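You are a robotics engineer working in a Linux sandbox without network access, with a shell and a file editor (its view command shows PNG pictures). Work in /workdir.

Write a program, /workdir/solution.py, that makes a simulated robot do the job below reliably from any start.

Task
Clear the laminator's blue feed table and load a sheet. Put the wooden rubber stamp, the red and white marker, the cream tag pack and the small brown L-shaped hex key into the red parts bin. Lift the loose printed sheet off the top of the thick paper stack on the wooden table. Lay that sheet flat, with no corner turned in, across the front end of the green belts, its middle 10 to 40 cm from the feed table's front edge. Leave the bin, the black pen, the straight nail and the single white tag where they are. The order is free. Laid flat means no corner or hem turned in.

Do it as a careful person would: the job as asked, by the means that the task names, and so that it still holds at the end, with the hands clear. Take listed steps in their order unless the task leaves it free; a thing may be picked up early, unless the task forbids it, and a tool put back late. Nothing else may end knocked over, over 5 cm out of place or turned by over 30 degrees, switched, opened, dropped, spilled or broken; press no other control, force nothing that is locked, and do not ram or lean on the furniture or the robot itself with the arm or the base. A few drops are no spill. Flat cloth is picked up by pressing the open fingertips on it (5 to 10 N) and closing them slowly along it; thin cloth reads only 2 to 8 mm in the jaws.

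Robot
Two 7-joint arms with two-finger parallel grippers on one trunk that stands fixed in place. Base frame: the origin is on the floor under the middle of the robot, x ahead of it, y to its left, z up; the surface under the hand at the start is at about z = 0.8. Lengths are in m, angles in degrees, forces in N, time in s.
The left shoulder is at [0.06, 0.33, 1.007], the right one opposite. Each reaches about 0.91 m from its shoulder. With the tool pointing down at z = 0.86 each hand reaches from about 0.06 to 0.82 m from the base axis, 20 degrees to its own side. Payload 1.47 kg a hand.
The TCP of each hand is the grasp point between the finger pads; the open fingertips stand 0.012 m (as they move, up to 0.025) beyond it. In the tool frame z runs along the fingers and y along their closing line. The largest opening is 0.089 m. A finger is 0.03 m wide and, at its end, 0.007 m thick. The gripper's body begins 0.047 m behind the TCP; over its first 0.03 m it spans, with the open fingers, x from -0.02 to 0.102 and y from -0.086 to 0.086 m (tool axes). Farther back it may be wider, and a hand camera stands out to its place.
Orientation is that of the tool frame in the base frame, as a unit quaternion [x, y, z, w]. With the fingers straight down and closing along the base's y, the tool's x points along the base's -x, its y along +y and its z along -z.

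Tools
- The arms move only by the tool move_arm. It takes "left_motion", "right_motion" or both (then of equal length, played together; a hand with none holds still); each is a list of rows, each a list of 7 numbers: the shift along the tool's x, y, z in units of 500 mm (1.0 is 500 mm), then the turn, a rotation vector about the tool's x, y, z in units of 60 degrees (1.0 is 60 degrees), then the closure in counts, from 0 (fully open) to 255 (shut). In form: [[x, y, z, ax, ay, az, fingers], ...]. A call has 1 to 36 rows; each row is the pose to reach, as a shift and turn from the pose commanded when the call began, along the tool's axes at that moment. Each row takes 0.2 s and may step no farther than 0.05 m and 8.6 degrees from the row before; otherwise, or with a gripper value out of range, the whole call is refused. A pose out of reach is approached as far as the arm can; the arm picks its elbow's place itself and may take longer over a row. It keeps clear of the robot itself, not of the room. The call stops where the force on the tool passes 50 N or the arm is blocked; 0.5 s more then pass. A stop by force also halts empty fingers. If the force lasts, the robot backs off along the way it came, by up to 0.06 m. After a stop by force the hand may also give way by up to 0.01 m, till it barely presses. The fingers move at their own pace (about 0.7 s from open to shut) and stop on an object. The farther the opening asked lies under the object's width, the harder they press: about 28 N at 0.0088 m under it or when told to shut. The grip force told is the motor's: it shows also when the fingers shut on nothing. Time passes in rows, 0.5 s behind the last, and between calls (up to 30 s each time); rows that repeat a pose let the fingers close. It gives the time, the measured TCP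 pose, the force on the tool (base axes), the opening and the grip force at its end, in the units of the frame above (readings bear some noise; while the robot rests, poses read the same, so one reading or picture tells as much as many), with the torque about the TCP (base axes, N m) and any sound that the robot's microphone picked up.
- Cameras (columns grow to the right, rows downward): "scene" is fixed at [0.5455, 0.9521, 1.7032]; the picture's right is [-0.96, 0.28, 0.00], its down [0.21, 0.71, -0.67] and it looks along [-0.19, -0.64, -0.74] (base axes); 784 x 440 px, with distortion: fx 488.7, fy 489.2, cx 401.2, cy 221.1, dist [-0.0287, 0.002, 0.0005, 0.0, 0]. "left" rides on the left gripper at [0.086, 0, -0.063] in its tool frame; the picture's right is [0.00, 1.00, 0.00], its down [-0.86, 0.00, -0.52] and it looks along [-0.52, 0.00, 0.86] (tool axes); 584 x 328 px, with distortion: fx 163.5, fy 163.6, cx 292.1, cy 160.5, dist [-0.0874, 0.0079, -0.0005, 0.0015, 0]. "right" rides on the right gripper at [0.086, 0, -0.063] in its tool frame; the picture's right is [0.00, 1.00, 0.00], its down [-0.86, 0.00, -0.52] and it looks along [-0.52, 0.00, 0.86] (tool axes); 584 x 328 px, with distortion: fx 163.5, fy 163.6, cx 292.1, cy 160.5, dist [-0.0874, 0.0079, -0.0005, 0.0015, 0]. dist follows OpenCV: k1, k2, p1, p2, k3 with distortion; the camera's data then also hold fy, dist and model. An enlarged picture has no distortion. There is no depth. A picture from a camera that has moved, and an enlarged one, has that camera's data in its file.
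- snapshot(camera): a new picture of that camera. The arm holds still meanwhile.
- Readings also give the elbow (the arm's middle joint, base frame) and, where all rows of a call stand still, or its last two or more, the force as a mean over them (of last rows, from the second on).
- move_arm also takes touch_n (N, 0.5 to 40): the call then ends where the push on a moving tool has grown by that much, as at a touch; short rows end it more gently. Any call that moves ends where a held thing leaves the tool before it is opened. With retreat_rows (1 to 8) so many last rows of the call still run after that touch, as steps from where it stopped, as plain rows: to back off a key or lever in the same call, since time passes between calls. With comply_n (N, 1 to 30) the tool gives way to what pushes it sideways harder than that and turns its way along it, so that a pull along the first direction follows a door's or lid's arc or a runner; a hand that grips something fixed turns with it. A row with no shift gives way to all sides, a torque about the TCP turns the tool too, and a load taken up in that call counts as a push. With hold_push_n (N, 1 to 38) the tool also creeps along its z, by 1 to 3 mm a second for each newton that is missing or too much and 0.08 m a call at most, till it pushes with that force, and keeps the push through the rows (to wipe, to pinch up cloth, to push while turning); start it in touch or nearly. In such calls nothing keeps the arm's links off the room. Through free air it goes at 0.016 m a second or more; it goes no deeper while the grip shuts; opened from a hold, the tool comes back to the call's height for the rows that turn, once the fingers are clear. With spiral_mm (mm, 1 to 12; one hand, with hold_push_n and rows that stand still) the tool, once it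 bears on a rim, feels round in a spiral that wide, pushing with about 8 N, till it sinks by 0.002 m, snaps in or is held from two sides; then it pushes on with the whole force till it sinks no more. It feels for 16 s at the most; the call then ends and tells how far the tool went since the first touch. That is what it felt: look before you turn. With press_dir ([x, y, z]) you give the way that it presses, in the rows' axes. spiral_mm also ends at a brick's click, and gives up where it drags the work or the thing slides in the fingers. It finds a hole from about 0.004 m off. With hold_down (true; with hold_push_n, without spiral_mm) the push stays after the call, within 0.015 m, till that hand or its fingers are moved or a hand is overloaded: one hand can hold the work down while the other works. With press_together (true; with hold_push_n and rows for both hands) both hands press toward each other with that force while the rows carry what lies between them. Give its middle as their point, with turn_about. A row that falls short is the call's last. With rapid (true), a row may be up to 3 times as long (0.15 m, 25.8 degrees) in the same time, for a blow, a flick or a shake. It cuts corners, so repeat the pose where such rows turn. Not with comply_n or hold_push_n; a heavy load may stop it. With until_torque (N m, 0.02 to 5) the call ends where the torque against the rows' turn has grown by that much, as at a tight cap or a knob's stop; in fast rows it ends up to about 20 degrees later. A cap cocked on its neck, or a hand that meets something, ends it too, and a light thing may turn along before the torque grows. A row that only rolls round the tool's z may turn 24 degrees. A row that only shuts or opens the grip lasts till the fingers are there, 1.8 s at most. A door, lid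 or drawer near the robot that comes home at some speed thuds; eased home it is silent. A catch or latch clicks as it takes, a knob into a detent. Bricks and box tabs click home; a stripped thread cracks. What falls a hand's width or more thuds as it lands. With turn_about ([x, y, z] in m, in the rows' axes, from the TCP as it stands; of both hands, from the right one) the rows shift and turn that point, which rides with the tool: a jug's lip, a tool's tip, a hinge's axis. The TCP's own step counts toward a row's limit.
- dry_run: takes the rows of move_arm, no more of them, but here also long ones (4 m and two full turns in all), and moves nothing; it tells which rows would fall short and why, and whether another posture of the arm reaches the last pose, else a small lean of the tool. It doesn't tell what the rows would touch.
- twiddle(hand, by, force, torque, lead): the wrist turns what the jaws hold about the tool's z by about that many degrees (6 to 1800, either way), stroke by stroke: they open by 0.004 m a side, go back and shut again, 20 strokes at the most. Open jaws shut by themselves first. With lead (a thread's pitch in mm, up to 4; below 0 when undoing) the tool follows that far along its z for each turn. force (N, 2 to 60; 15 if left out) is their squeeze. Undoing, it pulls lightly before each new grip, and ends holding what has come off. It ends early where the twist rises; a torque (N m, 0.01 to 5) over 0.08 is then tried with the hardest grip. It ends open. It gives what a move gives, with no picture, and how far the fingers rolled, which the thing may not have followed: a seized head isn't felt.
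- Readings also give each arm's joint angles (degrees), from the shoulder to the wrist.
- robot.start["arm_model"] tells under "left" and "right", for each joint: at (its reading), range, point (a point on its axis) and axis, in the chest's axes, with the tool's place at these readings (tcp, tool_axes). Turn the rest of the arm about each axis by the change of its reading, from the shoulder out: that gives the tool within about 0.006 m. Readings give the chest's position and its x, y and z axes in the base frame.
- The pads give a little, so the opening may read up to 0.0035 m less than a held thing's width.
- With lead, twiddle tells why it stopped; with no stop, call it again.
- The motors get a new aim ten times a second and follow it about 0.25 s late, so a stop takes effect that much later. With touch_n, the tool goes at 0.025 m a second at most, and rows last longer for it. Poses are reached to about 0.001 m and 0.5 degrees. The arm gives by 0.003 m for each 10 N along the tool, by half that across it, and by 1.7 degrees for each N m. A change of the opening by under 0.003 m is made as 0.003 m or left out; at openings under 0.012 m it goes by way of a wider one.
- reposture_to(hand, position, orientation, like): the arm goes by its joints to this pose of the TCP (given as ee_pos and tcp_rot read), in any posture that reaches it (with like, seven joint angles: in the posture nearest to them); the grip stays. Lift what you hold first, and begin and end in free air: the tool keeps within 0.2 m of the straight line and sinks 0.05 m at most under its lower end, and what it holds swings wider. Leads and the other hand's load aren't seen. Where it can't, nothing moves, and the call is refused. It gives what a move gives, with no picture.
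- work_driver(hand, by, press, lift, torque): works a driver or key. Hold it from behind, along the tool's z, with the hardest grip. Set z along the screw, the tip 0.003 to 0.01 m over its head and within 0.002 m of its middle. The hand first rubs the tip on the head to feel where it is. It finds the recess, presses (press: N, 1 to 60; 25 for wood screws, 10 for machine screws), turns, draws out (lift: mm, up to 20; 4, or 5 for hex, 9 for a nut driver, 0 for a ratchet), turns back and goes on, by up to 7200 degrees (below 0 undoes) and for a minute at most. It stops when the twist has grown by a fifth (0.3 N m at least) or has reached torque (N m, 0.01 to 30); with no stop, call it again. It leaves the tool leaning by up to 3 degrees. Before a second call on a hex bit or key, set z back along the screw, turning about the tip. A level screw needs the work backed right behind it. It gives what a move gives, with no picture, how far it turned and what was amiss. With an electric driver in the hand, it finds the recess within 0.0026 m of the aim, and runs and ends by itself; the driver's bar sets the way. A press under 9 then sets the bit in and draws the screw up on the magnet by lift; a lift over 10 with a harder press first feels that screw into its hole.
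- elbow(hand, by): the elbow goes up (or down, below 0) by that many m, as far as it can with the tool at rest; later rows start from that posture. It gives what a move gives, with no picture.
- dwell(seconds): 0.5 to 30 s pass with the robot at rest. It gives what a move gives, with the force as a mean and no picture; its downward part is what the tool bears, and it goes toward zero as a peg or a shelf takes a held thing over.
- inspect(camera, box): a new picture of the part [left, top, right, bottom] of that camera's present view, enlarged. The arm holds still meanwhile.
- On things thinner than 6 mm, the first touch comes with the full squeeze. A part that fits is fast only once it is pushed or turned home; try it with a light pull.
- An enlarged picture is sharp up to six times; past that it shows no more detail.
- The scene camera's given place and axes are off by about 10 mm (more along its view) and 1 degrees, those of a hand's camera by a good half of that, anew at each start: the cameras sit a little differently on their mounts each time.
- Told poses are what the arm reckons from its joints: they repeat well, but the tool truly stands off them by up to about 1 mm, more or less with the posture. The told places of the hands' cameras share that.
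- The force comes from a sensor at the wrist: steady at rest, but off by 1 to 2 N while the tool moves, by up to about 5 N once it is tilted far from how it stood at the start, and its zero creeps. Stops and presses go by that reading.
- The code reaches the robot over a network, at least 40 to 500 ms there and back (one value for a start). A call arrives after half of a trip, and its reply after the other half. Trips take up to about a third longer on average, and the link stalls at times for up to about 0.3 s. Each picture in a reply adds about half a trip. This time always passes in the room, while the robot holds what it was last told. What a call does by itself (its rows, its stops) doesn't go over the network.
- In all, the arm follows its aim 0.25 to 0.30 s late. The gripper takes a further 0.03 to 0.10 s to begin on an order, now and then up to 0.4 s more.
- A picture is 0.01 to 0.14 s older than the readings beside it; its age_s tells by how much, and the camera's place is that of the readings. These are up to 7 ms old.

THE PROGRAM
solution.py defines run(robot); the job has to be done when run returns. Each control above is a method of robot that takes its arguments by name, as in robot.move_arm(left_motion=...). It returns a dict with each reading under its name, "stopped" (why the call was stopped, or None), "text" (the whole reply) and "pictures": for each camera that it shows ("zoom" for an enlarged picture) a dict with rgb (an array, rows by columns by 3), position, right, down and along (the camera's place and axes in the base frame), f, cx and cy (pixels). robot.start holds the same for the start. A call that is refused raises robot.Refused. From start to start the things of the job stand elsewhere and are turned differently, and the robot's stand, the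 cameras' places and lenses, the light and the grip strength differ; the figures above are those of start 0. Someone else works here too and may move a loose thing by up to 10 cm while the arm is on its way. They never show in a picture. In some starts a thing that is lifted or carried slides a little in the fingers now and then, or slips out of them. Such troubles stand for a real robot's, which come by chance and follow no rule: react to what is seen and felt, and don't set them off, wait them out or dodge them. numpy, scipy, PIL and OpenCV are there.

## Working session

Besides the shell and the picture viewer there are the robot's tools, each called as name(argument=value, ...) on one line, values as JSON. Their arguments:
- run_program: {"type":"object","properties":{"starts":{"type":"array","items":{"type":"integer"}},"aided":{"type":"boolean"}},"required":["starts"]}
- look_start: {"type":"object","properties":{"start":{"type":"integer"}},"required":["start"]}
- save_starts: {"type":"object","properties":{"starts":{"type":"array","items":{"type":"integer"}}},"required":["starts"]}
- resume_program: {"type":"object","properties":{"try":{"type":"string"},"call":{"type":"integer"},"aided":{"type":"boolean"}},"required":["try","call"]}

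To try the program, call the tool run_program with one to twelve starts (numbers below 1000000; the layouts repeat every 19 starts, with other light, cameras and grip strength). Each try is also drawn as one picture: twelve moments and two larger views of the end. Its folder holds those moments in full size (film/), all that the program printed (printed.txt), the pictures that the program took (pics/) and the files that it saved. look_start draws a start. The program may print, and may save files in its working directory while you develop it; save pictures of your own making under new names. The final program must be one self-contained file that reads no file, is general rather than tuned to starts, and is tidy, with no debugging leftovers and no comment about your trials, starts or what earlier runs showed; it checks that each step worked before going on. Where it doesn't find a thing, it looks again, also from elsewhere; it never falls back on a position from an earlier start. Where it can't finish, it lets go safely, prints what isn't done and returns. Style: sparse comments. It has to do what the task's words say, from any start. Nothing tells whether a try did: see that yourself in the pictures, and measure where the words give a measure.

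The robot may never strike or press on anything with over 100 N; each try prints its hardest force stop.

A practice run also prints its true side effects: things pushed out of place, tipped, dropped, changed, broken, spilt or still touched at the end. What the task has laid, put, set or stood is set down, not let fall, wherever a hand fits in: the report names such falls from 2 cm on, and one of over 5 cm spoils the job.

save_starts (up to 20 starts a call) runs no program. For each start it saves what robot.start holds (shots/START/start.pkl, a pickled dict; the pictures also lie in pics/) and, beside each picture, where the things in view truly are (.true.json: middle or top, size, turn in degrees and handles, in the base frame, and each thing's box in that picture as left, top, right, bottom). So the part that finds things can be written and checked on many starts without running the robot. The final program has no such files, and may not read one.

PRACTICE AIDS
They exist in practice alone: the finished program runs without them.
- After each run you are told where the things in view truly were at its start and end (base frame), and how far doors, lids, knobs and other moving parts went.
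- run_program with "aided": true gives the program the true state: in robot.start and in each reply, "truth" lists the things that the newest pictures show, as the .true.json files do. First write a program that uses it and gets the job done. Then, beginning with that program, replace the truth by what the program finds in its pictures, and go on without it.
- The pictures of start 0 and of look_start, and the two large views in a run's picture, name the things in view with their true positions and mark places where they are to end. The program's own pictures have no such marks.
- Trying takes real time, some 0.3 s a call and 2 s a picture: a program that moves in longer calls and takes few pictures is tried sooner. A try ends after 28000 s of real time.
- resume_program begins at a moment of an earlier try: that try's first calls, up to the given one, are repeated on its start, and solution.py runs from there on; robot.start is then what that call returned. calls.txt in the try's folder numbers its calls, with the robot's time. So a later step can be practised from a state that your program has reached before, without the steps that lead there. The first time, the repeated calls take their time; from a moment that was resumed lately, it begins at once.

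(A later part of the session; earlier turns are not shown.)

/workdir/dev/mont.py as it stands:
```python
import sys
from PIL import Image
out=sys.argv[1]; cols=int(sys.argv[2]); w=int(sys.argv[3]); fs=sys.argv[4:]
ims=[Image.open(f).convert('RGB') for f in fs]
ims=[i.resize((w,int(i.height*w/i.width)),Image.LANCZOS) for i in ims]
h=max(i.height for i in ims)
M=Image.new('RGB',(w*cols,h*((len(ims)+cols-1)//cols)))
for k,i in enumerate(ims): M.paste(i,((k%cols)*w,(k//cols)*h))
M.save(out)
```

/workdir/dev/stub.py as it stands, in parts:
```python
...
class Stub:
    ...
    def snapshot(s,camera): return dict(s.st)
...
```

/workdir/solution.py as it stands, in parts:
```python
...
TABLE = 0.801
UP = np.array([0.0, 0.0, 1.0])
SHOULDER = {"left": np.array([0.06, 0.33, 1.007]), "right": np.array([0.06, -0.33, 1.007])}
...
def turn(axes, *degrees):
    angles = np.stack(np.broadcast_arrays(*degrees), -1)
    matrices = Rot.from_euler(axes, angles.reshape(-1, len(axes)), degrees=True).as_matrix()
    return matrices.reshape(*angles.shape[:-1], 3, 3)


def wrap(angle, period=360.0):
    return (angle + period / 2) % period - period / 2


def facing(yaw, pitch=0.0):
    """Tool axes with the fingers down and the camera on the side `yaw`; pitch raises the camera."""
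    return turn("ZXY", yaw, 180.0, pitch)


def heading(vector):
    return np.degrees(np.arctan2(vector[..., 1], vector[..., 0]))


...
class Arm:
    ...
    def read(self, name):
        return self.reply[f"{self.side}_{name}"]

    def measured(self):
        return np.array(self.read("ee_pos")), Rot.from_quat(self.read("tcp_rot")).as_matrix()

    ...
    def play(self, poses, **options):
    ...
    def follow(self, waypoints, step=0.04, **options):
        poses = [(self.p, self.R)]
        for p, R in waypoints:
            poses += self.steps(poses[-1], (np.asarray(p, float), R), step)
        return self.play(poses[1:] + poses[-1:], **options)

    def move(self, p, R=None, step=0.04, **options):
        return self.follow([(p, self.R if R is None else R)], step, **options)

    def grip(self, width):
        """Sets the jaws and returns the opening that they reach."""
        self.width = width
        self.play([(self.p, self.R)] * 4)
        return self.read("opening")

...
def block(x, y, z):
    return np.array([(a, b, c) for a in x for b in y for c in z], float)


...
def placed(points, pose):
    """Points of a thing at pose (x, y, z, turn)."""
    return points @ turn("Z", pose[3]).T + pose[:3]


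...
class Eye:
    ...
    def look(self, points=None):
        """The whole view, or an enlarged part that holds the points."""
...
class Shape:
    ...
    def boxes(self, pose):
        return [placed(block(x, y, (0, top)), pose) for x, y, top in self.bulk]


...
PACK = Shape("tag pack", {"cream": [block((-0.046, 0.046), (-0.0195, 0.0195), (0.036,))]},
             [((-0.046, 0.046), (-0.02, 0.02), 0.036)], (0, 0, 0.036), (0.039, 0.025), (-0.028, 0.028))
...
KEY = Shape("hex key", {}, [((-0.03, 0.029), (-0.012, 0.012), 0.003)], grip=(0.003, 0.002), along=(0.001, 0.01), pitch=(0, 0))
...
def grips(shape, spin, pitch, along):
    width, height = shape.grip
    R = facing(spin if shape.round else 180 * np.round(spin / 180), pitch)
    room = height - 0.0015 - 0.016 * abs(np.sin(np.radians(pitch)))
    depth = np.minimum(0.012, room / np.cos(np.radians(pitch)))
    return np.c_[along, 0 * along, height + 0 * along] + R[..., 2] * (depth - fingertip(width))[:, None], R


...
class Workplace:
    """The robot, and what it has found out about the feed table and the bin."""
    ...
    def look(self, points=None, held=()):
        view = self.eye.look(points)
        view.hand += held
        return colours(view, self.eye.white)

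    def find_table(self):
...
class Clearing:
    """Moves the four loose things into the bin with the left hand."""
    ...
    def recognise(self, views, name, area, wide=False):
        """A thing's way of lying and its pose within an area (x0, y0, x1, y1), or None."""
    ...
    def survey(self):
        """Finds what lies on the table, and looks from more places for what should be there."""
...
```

View /workdir/m.png

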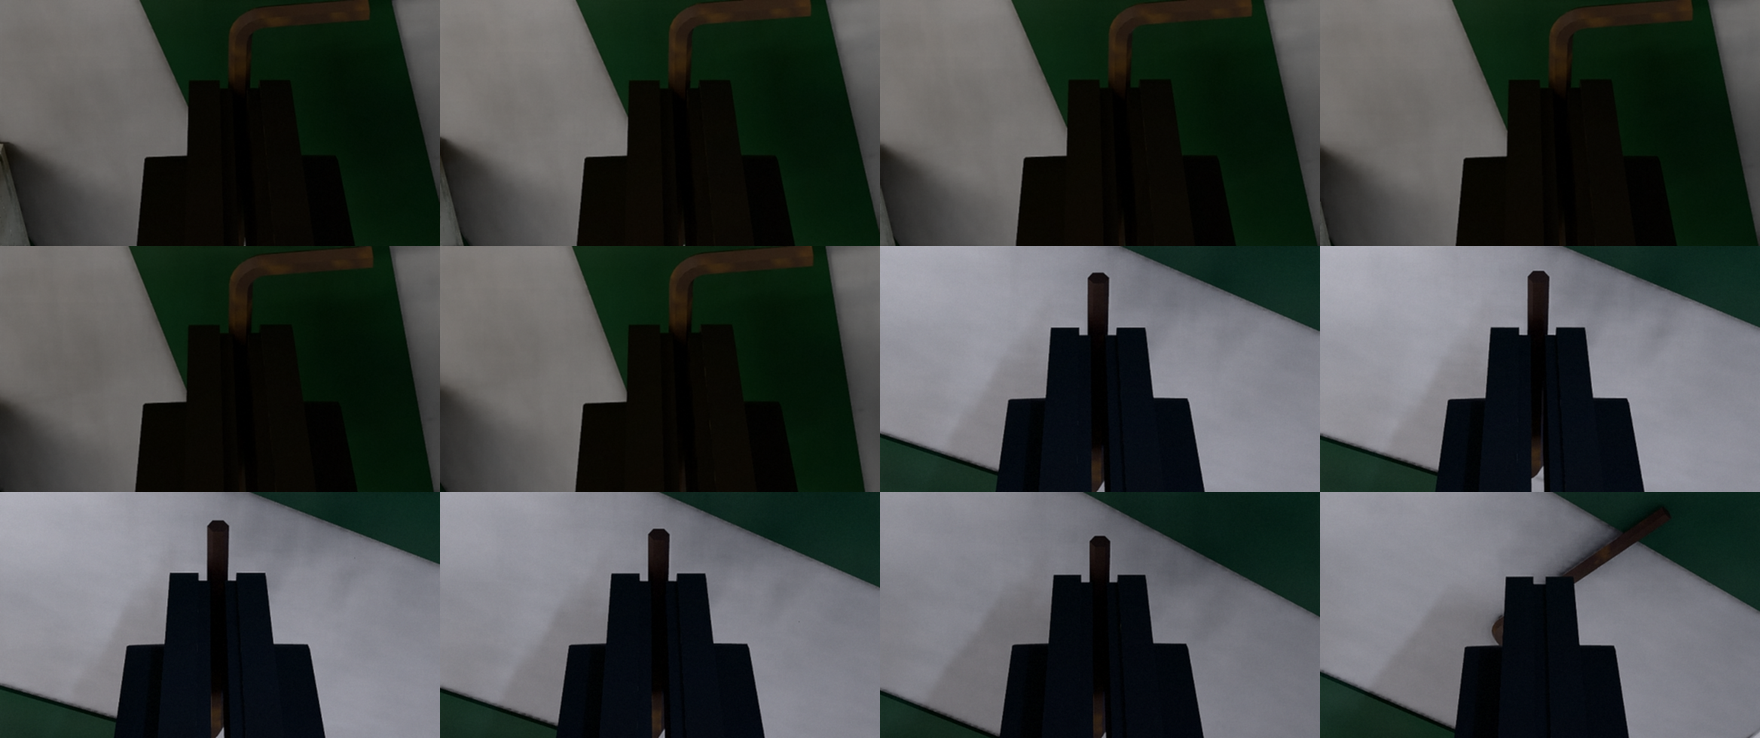

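```bash
cd /workdir; python3 dev/mont.py m.png 3 584 runs/008_start13/pics/{199,206,253,260}_left.png runs/008_start4/pics/$(ls runs/008_start4/pics | grep left.png | tail -2 | head -1) runs/008_start1/pics/$(ls runs/008_start1/pics | grep left.png | tail -3 | head -1); grep -E "plan tag|lifted 0.03[789]|put .*0.03[789]" runs/008_start{1,4,5,12,14}/log.txt | cut -c1-130
```

```text
runs/008_start1/log.txt:plan tag pack [  7.   8.  27.  -0. -47.  -0.  -7.   4.   8.] [49. 12. 22. 26.] 0.9
runs/008_start1/log.txt:   lifted 0.0393 [-0.2, -0.4, -0.9] [8.3, -40.1, 13.9, 149.5, 8.6, 62.1, 5.3] [-0.09, 0.3391, 1.264]
runs/008_start1/log.txt:   put [0. 0. 0.] 0.0393 [0.7, 0.1, -0.3]
runs/008_start4/log.txt:plan tag pack [ 11.  15. -28.   0. -58.  -4.   8.   1.  10.] [18.  6. 21. 74.] 1.17
runs/008_start4/log.txt:   lifted 0.0381 [-0.1, 0.1, -0.6] [20.9, -14.9, -8.2, 134.1, 1.9, 46.2, -15.2] [0.0392, 0.3458, 1.303]
runs/008_start4/log.txt:   put [0. 0. 0.] 0.0381 [-0.3, 0.2, -0.7]
runs/008_start5/log.txt:plan tag pack [-199.   15.  -27.    2.  -37.  182.    1.   -6.   14.] [-2. 11. 20. 21.] 4.17
runs/008_start5/log.txt:plan tag pack [100.   8. -27.  -0. -48. 180.   6.  -1.  11.] [-0. 12. 22. 18.] 3.11
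runs/008_start5/log.txt:plan tag pack [15. 17. 27.  1. 13. 13.  0. -0. 19.] [-2. 11. 18. 40.] 4.28
runs/008_start5/log.txt:plan tag pack [-16.   6.  24.  -7.  36. -50.  -6.  -1.  11.] [-0.  7. 15. 27.] 3.38
runs/008_start5/log.txt:plan tag pack [-22.  16.  28.   0.  12.  13.  -0.  -0.  19.] [-2. 11. 19. 38.] 4.28
runs/008_start5/log.txt:plan tag pack [  2.   6.  25.  -9.  34. -50.  -6.  -1.  10.] [-0.  6. 14. 29.] 3.3
runs/008_start5/log.txt:plan tag pack [31. 15. 27.  1. 12. 12.  0. -0. 18.] [-2. 11. 18. 34.] 4.28
runs/008_start5/log.txt:plan tag pack [26.  8. 27. -2. 11. 12. -3.  1. 16.] [-0. 10. 17. 19.] 3.46
runs/008_start5/log.txt:plan tag pack [-26.  16.  27.  -1.  12.  13.   0.  -0.  18.] [-2. 10. 18. 37.] 4.29
runs/008_start5/log.txt:plan tag pack [37.  9. 27. -2. 12. 12. -3.  1. 16.] [-0. 11. 17. 20.] 3.44
runs/008_start5/log.txt:plan tag pack [28. 16. 28.  1. 13. 11.  0. -0. 19.] [-2. 11. 18. 38.] 4.28
runs/008_start5/log.txt:plan tag pack [76.  8. 28. -1. 11. 13. -3.  0. 16.] [-0. 11. 17. 20.] 3.52
runs/008_start5/log.txt:   lifted 0.0378 [0.8, -0.5, -0.7] [-52.8, -42.2, 37.2, 144.1, 31.5, 67.9, -49.0] [-0.0149, 0.1791, 1.2522
runs/008_start5/log.txt:   put [0. 0. 0.] 0.0378 [0.6, -1.0, 0.1]
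runs/008_start12/log.txt:plan tag pack [  3.  19.  18.   3.  -9. -46.  -1.  -2.   4.] [45.  7. 18. 37.] 0.32
runs/008_start12/log.txt:plan tag pack [ 140.   17.  -19.    1.   26. -134.   -0.    2.   17.] [46.  9. 20. 23.] 1.26
runs/008_start12/log.txt:   lifted 0.0379 [1.3, 0.3, -2.7] [11.9, -17.7, 16.4, 133.7, -13.7, 60.7, 85.8] [0.017, 0.324, 1.3009]
runs/008_start12/log.txt:   put [0. 0. 0.] 0.0379 [1.2, 0.4, -0.3]
runs/008_start14/log.txt:plan tag pack [-262.   11.  -25.    0.  -47.  176.    3.   -3.   13.] [26. 11. 20. 14.] 1.02
runs/008_start14/log.txt:   lifted 0.0391 [-0.7, 0.2, -0.8] [16.3, -25.9, 2.4, 141.5, -6.9, 56.2, 44.2] [-0.0179, 0.3509, 1.2941]
runs/008_start14/log.txt:   put [0. 0. 0.] 0.0391 [0.0, 0.6, -0.9]
```

View /workdir/m.png

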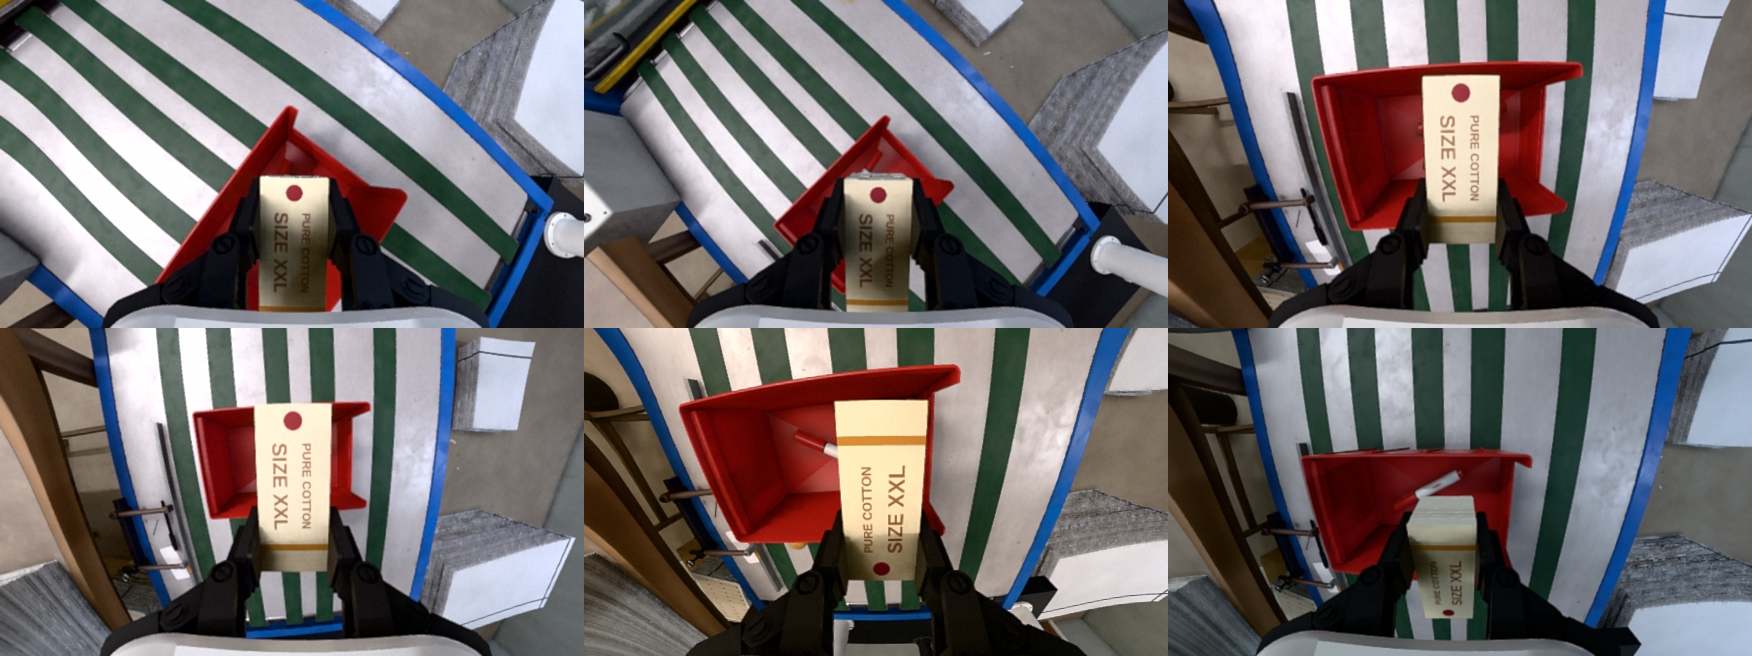

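```bash
cd /workdir; cat > dev/e6.py <<'EOF'
def run(robot):
    import sys; sys.stdout = open("log.txt", "w", 1); np.set_printoptions(precision=4, suppress=True, linewidth=200)
    place = Workplace(robot); place.find_table(); c=Clearing(place); c.survey(); arm=place.left
    def truth(n):
        r=robot.snapshot(camera='left'); t=[t for t in r['truth'] if t['name']==n]
        return t and (np.round((np.array(t[0]['centre'])-arm.p)@arm.R*1000,1),t[0]['tilt'])
    def tp(n):
        t=[t for t in robot.snapshot(camera='left')['truth'] if t['name']==n][0]; return np.r_[t['centre'][:2],TABLE,t['yaw']]
    def best(pose,q,S):
        p=placed(q,pose); R=turn('Z',pose[3])@S
        return p,max((R,turn('Z',180)@R) if R[2,2]<-0.999 else (R,),key=lambda R:-abs(wrap(heading(R[:,0])-heading(p-SHOULDER['left']))))
    if place.front>0.22:
        pose=c.lying['tag pack'][1]
        for k,(off,pitch,dz) in enumerate([(0,0,-0.006),(0.027,27,0),(0,25,-0.004),(0.012,15,-0.004),(0,0,0),(0.027,10,0)]*2):
            pose[3]=wrap(pose[3],180)
            q,S=grips(PACK,np.zeros(1),np.array([pitch*1.0]),np.array([off*1.0])); p,R=best(pose,q[0]+dz*UP,S[0])
            arm.width=0.06; arm.move(p+0.1*UP,R); arm.move(p,step=0.02); arm.grip(0); n=0
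            for n in range(3):
                if not (arm.move(p+0.15*UP,step=0.025) and arm.move(p+0.02*UP,step=0.025)): break
            print('RES pack',off,pitch,dz,n,arm.read('opening'),truth('outsize tag pack'))
            if arm.read('opening')>0.01: arm.move(p,touch_n=3)
            arm.grip(0.06); arm.move(p+0.12*UP); pose=tp('outsize tag pack')
        return
    pose=c.lying['hex key'][1]
    for k,(mode,push,shut,pitch) in enumerate([('A',5,0,0),('A',12,0,0),('A',5,0.002,0),('A',5,0,15),('C',5,0,0),('D',5,0,0),('A',12,0.002,0),('A',5,0,0)]):
        gape={'A':0.016,'C':0.036,'D':0.068}[mode]
        S=facing(90 if mode=='D' else (0 if abs(wrap(pose[3]))<100 else 180),pitch)
        g={'A':(0.003,0,0),'C':(-0.02,0.009,0),'D':(0,0.006,0)}[mode]
        q=np.array(g)-S[:,2]*0.0255+0.016*np.sin(np.radians(pitch))*UP
        p,R=best(pose,q,S); arm.width=gape
        if k==0: arm.move([*p[:2],0.985],R)
        arm.move(p+0.07*UP,R)
        view=place.look(np.vstack([box+pad for box in KEY.boxes(pose) for pad in block((-0.03,0.03),(-0.03,0.03),(0,))]))
        f=c.recognise([view],'hex key',np.r_[pose[:2]-0.07,pose[:2]+0.07])
        if f: pose=f[1]
        p,R=best(pose,q,S); arm.move(p+0.004*UP,R,step=0.02)
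        arm.move(p-0.012*UP,step=0.001,touch_n=3)
        arm.play([(arm.p,arm.R)]*4,hold_push_n=push)
        arm.width=shut; arm.play([(arm.p,arm.R)]*6,hold_push_n=push); p=arm.measured()[0]
        o=[arm.read('opening'),arm.read('finger_force')]
        arm.move(p+0.018*UP,R,step=0.01); t0=truth('hex key'); n=0
        for n in range(4):
            if not arm.follow([(p+0.018*UP,turn('Z',30)@R),(p+0.018*UP,turn('Z',-30)@R),(p+0.018*UP,R)]): break
        print('RES',mode,push,shut,pitch,o,n,arm.read('opening'),t0,truth('hex key'))
        arm.move(p+0.003*UP,R,step=0.01); arm.grip(gape); arm.move(p+0.03*UP)
EOF
cat src/[a-y]_*.py dev/e6.py > solution.py
```

```text
(no output)
```

run_program(starts=[12,4,8,13], aided=true)

```text
start 12: the program ran to its end; ended at 268 s after 145 calls; force stops 1, the hardest at 50 N; side effects: none; picture: runs/010_start12/film.png
truly, at the start (base frame, m): rubber stamp middle [0.608, 0.113, 0.84], turned 77.0 degrees; parts bin middle [0.73, 0.11, 0.864], turned 0.0 degrees; hex key middle [0.385, -0.059, 0.803], turned -31.0 degrees; outsize tag pack middle [0.428, 0.187, 0.819], turned -124.0 degrees; marker pen middle [0.531, -0.029, 0.809], turned 7.0 degrees; printed sheet middle [0.395, 0.711, 1.048], its own corners [[0.2, 0.905, 1.048], [0.291, 0.457, 1.048], [0.59, 0.518, 1.048], [0.499, 0.966, 1.048]], 100% lying open; feed belts top [0.44, 0.115, 0.802], turned -90.0 degrees
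truly, at the end (base frame, m): rubber stamp middle [0.608, 0.113, 0.84], turned 77.0 degrees; parts bin middle [0.73, 0.11, 0.864], turned 0.0 degrees; hex key middle [0.37, -0.042, 0.802], turned -179.0 degrees; outsize tag pack middle [0.428, 0.187, 0.819], turned -124.0 degrees; marker pen middle [0.531, -0.029, 0.809], turned 7.0 degrees; printed sheet middle [0.395, 0.711, 1.048], its own corners [[0.2, 0.905, 1.048], [0.291, 0.457, 1.048], [0.59, 0.518, 1.048], [0.499, 0.966, 1.048]], 100% lying open; feed belts top [0.44, 0.115, 0.802], turned -90.0 degrees; front belt roller middle [0.254, 0.116, 0.774], turned to 0.0 degrees (shut 0.0, open 360.0)
truly, parts that move: front belt roller turns from 0 (shut) to 360 (open) degrees: 0 at the start, 0 to 0 on the way, 0 at the end; side guide slides from 0 (shut) to 30 (open) mm: 0 at the start, 0 to 0 on the way, 0 at the end; guide clamp screw turns from 0 (shut) to 180 (open) degrees: 0 at the start, 0 to 0 on the way, 0 at the end

start 4: the program ran to its end; ended at 271 s after 145 calls; force stops 0; side effects: none; picture: runs/010_start4/film.png
truly, at the start (base frame, m): rubber stamp middle [0.563, 0.269, 0.84], turned -76.0 degrees; parts bin middle [0.73, 0.16, 0.864], turned 0.0 degrees; hex key middle [0.417, 0.071, 0.803], turned -66.0 degrees; outsize tag pack middle [0.524, 0.213, 0.819], turned -26.0 degrees; marker pen middle [0.396, -0.002, 0.809], turned -171.0 degrees; printed sheet middle [0.395, 0.761, 1.048], its own corners [[0.2, 0.955, 1.048], [0.291, 0.507, 1.048], [0.59, 0.568, 1.048], [0.499, 1.016, 1.048]], 100% lying open; feed belts top [0.44, 0.165, 0.802], turned -90.0 degrees
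truly, at the end (base frame, m): rubber stamp middle [0.563, 0.269, 0.84], turned -76.0 degrees; parts bin middle [0.73, 0.16, 0.864], turned 0.0 degrees; hex key middle [0.41, 0.073, 0.803], turned -65.0 degrees; outsize tag pack middle [0.524, 0.213, 0.819], turned -26.0 degrees; marker pen middle [0.396, -0.002, 0.809], turned -171.0 degrees; printed sheet middle [0.395, 0.761, 1.048], its own corners [[0.2, 0.955, 1.048], [0.291, 0.507, 1.048], [0.59, 0.568, 1.048], [0.499, 1.016, 1.048]], 100% lying open; feed belts top [0.44, 0.165, 0.802], turned -90.0 degrees; front belt roller middle [0.254, 0.166, 0.774], turned to 0.0 degrees (shut 0.0, open 360.0); pen cap middle [0.551, 0.443, 0.805], turned -89.0 degrees; blank tag middle [0.487, 0.461, 0.8], its own corners [[0.434, 0.471, 0.8], [0.443, 0.43, 0.8], [0.539, 0.451, 0.8], [0.53, 0.492, 0.8]], 100% lying open; side guide middle [0.576, 0.447, 0.823], slid to 0.0 (shut 0.0, open 0.03); pen middle [0.599, 0.443, 0.804], turned -89.0 degrees
truly, parts that move: front belt roller turns from 0 (shut) to 360 (open) degrees: 0 at the start, 0 to 0 on the way, 0 at the end; side guide slides from 0 (shut) to 30 (open) mm: 0 at the start, 0 to 0 on the way, 0 at the end; guide clamp screw turns from 0 (shut) to 180 (open) degrees: 0 at the start, 0 to 0 on the way, 0 at the end

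start 8: the program ran to its end; ended at 313 s after 147 calls; force stops 0; side effects: none; picture: runs/010_start8/film.png
truly, at the start (base frame, m): rubber stamp middle [0.53, 0.07, 0.84], turned -90.0 degrees; parts bin middle [0.73, 0.11, 0.864], turned 0.0 degrees; hex key middle [0.432, 0.107, 0.803], turned -90.0 degrees; outsize tag pack middle [0.32, 0.17, 0.819], turned -90.0 degrees; marker pen middle [0.44, -0.02, 0.809], turned 0.0 degrees; printed sheet middle [0.395, 0.711, 1.048], its own corners [[0.2, 0.905, 1.048], [0.291, 0.457, 1.048], [0.59, 0.518, 1.048], [0.499, 0.966, 1.048]], 100% lying open; feed belts top [0.44, 0.115, 0.802], turned -90.0 degrees; guide clamp screw middle [0.5, 0.488, 0.859], turned to 0.0 degrees (shut 0.0, open 180.0)
truly, at the end (base frame, m): rubber stamp middle [0.53, 0.07, 0.84], turned -90.0 degrees; parts bin middle [0.73, 0.11, 0.864], turned 0.0 degrees; hex key middle [0.435, 0.094, 0.803], turned -131.0 degrees; outsize tag pack middle [0.32, 0.17, 0.819], turned -90.0 degrees; marker pen middle [0.44, -0.02, 0.809], turned 0.0 degrees; printed sheet middle [0.395, 0.711, 1.048], its own corners [[0.2, 0.905, 1.048], [0.291, 0.457, 1.048], [0.59, 0.518, 1.048], [0.499, 0.966, 1.048]], 100% lying open; feed belts top [0.44, 0.115, 0.802], turned -90.0 degrees; front belt roller middle [0.254, 0.116, 0.774], turned to 0.0 degrees (shut 0.0, open 360.0); pen cap middle [0.551, 0.393, 0.805], turned -89.0 degrees; blank tag middle [0.487, 0.411, 0.8], its own corners [[0.434, 0.421, 0.8], [0.443, 0.38, 0.8], [0.539, 0.401, 0.8], [0.53, 0.442, 0.8]], 100% lying open; side guide middle [0.576, 0.397, 0.823], slid to 0.0 (shut 0.0, open 0.03); pen middle [0.599, 0.393, 0.804], turned -89.0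 degrees
truly, parts that move: guide clamp screw turns from 0 (shut) to 180 (open) degrees: 0 at the start, 0 to 0 on the way, 0 at the end; front belt roller turns from 0 (shut) to 360 (open) degrees: 0 at the start, 0 to 0 on the way, 0 at the end; side guide slides from 0 (shut) to 30 (open) mm: 0 at the start, 0 to 0 on the way, 0 at the end

start 13: the program ran to its end; ended at 280 s after 175 calls; force stops 0; side effects: none; picture: runs/010_start13/film.png
truly, at the start (base frame, m): rubber stamp middle [0.522, 0.218, 0.84], turned 151.0 degrees; parts bin middle [0.78, 0.06, 0.864], turned 0.0 degrees; hex key middle [0.363, 0.067, 0.803], turned -172.0 degrees; outsize tag pack middle [0.493, 0.125, 0.819], turned -165.0 degrees; marker pen middle [0.555, -0.089, 0.809], turned -27.0 degrees; printed sheet middle [0.445, 0.661, 1.048], its own corners [[0.25, 0.855, 1.048], [0.341, 0.407, 1.048], [0.64, 0.468, 1.048], [0.549, 0.916, 1.048]], 100% lying open; feed belts top [0.49, 0.065, 0.802], turned -90.0 degrees; front belt roller middle [0.304, 0.066, 0.774], turned to 0.0 degrees (shut 0.0, open 360.0)
truly, at the end (base frame, m): rubber stamp middle [0.522, 0.22, 0.84], turned 151.0 degrees; parts bin middle [0.78, 0.06, 0.864], turned 0.0 degrees; hex key middle [0.363, 0.067, 0.803], turned -172.0 degrees; outsize tag pack middle [0.496, 0.118, 0.818], turned -168.0 degrees; marker pen middle [0.555, -0.089, 0.809], turned -27.0 degrees; printed sheet middle [0.445, 0.661, 1.048], its own corners [[0.25, 0.855, 1.048], [0.341, 0.407, 1.048], [0.64, 0.468, 1.048], [0.549, 0.916, 1.048]], 100% lying open; feed belts top [0.49, 0.065, 0.802], turned -90.0 degrees; pen cap middle [0.601, 0.343, 0.805], turned -89.0 degrees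; side guide middle [0.626, 0.347, 0.823], slid to 0.0 (shut 0.0, open 0.03); blank tag middle [0.537, 0.361, 0.8], its own corners [[0.484, 0.371, 0.8], [0.493, 0.33, 0.8], [0.589, 0.351, 0.8], [0.58, 0.392, 0.8]], 100% lying open; front belt roller middle [0.304, 0.066, 0.774], turned to 0.0 degrees (shut 0.0, open 360.0); pen middle [0.649, 0.343, 0.804], turned -89.0 degrees; nail middle [0.642, 0.38, 0.801], turned -32.0 degrees; guide clamp screw middle [0.55, 0.438, 0.859], turned to 0.0 degrees (shut 0.0, open 180.0)
truly, parts that move: front belt roller turns from 0 (shut) to 360 (open) degrees: 0 at the start, 0 to 0 on the way, 0 at the end; side guide slides from 0 (shut) to 30 (open) mm: 0 at the start, 0 to 0 on the way, 0 at the end; guide clamp screw turns from 0 (shut) to 180 (open) degrees: 0 at the start, 0 to 0 on the way, 0 at the end
```

```bash
cd /workdir; for i in 12 4 8 13; do echo == $i; grep -E "RES|limit|left the" runs/010_start$i/log.txt | sed 's/array//g' | cut -c1-170; done
```

```text
== 12
RES A 5 0 0 [0.0032, 23.5] 3 0.0032 (([-8.8, -7. , 23.1]), 2) (([-8.7, -7.1, 25.8]), 6)
   stop left stopped in row 3 (left hand): the held thing left the tool; the commanded pose is now the  [0.3817, -0.0708, 0.8292] [0.1, 0.2, 0.2] 0.0
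RES A 12 0 0 [0.0032, 23.2] 3 0.0032 (([-10. ,  -7.4,  23.3]), 2) (([-9.1, -7. , 23. ]), 2)
RES A 5 0.002 0 [0.0032, 24.0] 3 0.0032 (([-11.7,  -7. ,  26. ]), 2) (([-10.3,  -7.3,  31. ]), 12)
   stop left stopped in row 7 (left hand): the held thing left the tool; the commanded pose is now the  [0.3756, -0.0682, 0.846] [0.8, 0.1, -0.6] 0.0
RES A 5 0 15 [0.0032, 23.9] 3 0.0 (([-8.7, -6.8, 24. ]), 2) (([-16.5,  -7.5,  41.1]), 2)
RES C 5 0 0 [0.0216, 26.1] 3 0.0211 (([15.4,  1.5, 24.1]), 2) (([13.9, -3.3, 25.1]), 1)
   stop left stopped in row 1 (left hand): the force on the tool passed its limit at 50 N (the readings [0.362, -0.0495, 0.8264] [-0.1, 0.8, 0.0] 0.0321
   stop left stopped in row 10 (left hand): the held thing left the tool; the commanded pose is now the [0.3795, -0.0561, 0.8391] [0.4, 0.4, -0.3] 0.0
RES D 5 0 0 [0.056, 25.2] 1 0.0 (([-5.9,  2.7, 21. ]), 0) (([ 1.7,  5.3, 37.1]), 0)
   stop left stopped in row 17 (left hand): the held thing left the tool; the commanded pose is now the [0.3613, -0.0525, 0.8425] [0.4, 0.3, -0.1] 0.002
RES A 12 0.002 0 [0.0032, 23.6] 1 0.002 (([ 6.3,  7.5, 23.1]), 0) (([ 8.7,  4.5, 40.5]), 0)
   stop left stopped in row 16 (left hand): the held thing left the tool; the commanded pose is now the [0.3617, -0.044, 0.8422] [-0.1, 0.3, -0.4] 0.0
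RES A 5 0 0 [0.0032, 23.0] 2 0.0 (([ 6.2,  7.1, 23.2]), 0) (([ 9.3, -0.5, 40.2]), 0)
== 4
   stop left stopped in row 14 (left hand): the held thing left the tool; the commanded pose is now the [0.4058, 0.0638, 0.8417] [0.3, -0.2, 0.3] 0.0
RES A 5 0 0 [0.0033, 24.9] 1 0.0 (([-7.7, -8.3, 25. ]), 0) (([-7. , -9.2, 38.7]), 0)
RES A 12 0 0 [0.0033, 25.7] 3 0.0033 (([-7.2, -7.7, 22.4]), 0) (([-7.6, -8.5, 22.6]), 0)
RES A 5 0.002 0 [0.0033, 20.1] 3 0.0033 (([-7.5, -7.6, 25. ]), 0) (([-6.6, -8. , 23. ]), 0)
RES A 5 0 15 [0.0037, 25.3] 3 0.0033 (([ 7.8,  7.4, 31. ]), 0) (([ 8.1,  8.7, 28. ]), 0)
RES C 5 0 0 [0.0215, 28.1] 3 0.0215 (([16.6,  0.7, 23.5]), 0) (([16.6,  0.7, 23.5]), 0)
RES D 5 0 0 [0.0562, 27.8] 3 0.0559 (([ 1.2, -3.6, 19.1]), 1) (([-1. , -3.8, 20.1]), 0)
RES A 12 0.002 0 [0.0033, 24.9] 3 0.0033 (([-7.4, -7.7, 22.5]), 0) (([-7.9, -8.4, 22.9]), 0)
   stop left stopped in row 5 (left hand): the held thing left the tool; the commanded pose is now the  [0.4028, 0.0654, 0.8444] [0.6, 0.2, 0.3] 0.0
RES A 5 0 0 [0.0033, 25.8] 0 0.0 (([-7.7, -7.1, 22.4]), 0) (([-7.7, -8.2, 41.4]), 0)
== 8
   stop left stopped in row 15 (left hand): the held thing left the tool; the commanded pose is now the [0.4232, 0.1065, 0.8446] [0.1, 0.0, -0.3] 0.0
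RES A 5 0 0 [0.0033, 25.3] 3 0.0 (([-4.5, -6.5, 23.1]), 0) (([ -1.5, -10.1,  41.6]), 0)
RES A 12 0 0 [0.0033, 24.7] 3 0.0033 (([ 4.8,  7. , 22.8]), 0) (([ 4.7,  7.9, 23.2]), 0)
RES A 5 0.002 0 [0.0033, 25.5] 3 0.0033 (([ 7.3,  6.6, 26.2]), 0) (([ 6.7,  7.4, 23.2]), 0)
RES A 5 0 15 [0.0035, 25.1] 3 0.0033 (([ 5.4,  6.9, 31. ]), 0) (([ 4.9,  7.7, 30.8]), 7)
RES C 5 0 0 [0.0216, 27.8] 3 0.0216 (([-17.4,  -2.4,  24.8]), 0) (([-16.5,  -1.9,  25.8]), 0)
RES D 5 0 0 [0.0561, 27.3] 3 0.0561 (([ 4. , -3.2, 21.1]), 0) (([ 4.3, -3.3, 20.7]), 0)
   stop left stopped in row 12 (left hand): the held thing left the tool; the commanded pose is now the [0.4265, 0.0998, 0.8448] [0.4, 0.1, -0.5] 0.002
RES A 12 0.002 0 [0.0033, 25.1] 0 0.002 (([ 6.5,  7.2, 23. ]), 0) (([ 8.9,  5.6, 41.7]), 0)
RES A 5 0 0 [0.0033, 25.6] 3 0.0033 (([ 7.6,  6.8, 23.7]), 1) (([ 7.1,  6.3, 23.2]), 0)
   stop left stopped in row 3 (left hand): the held thing left the tool; the commanded pose is now the  [0.4261, 0.098, 0.8296] [0.2, 0.0, -0.7] 0.0
== 13
RES pack 0 0 -0.006 2 0.0379 (([-0.6, -0.6, 33. ]), 2)
RES pack 0.027 27 0 2 0.0379 (([-26.4,   0.2,   6.4]), 2)
   stop left stopped in row 5 (left hand): the held thing left the tool; the commanded pose is now the  [0.4875, 0.1243, 0.9504] [-0.3, -0.1, -0.5] 0.0
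RES pack 0 25 -0.004 1 0.0 (([-53.6,   1.3, 120. ]), 2)
RES pack 0.012 15 -0.004 2 0.0384 (([-12.4,   0. ,  11.8]), 1)
RES pack 0 0 0 2 0.0384 (([ 1. ,  0.2, 19. ]), 1)
RES pack 0.027 10 0 2 0.0379 (([-28. ,   1. ,  14.2]), 1)
   stop left stopped in row 7 (left hand): the held thing left the tool; the commanded pose is now the  [0.4898, 0.1219, 0.9817] [0.2, 0.0, -0.2] 0.0
RES pack 0 0 -0.006 1 0.0 (([  1.8,   3.8, 162.7]), 2)
RES pack 0.027 27 0 2 0.0379 (([-27.2,   0. ,   6. ]), 1)
RES pack 0 25 -0.004 2 0.0379 (([-0.8,  0.2, 16. ]), 0)
RES pack 0.012 15 -0.004 2 0.0379 (([-13.1,  -0. ,  14.7]), 3)
RES pack 0 0 0 2 0.0379 (([-0., -0., 20.]), 0)
   stop left stopped in row 5 (left hand): the held thing left the tool; the commanded pose is now the  [0.5182, 0.1236, 0.925] [0.0, 0.2, 0.0] 0.0
RES pack 0.027 10 0 0 0.0 (([-41.4,   0.2, 101.3]), 0)
```

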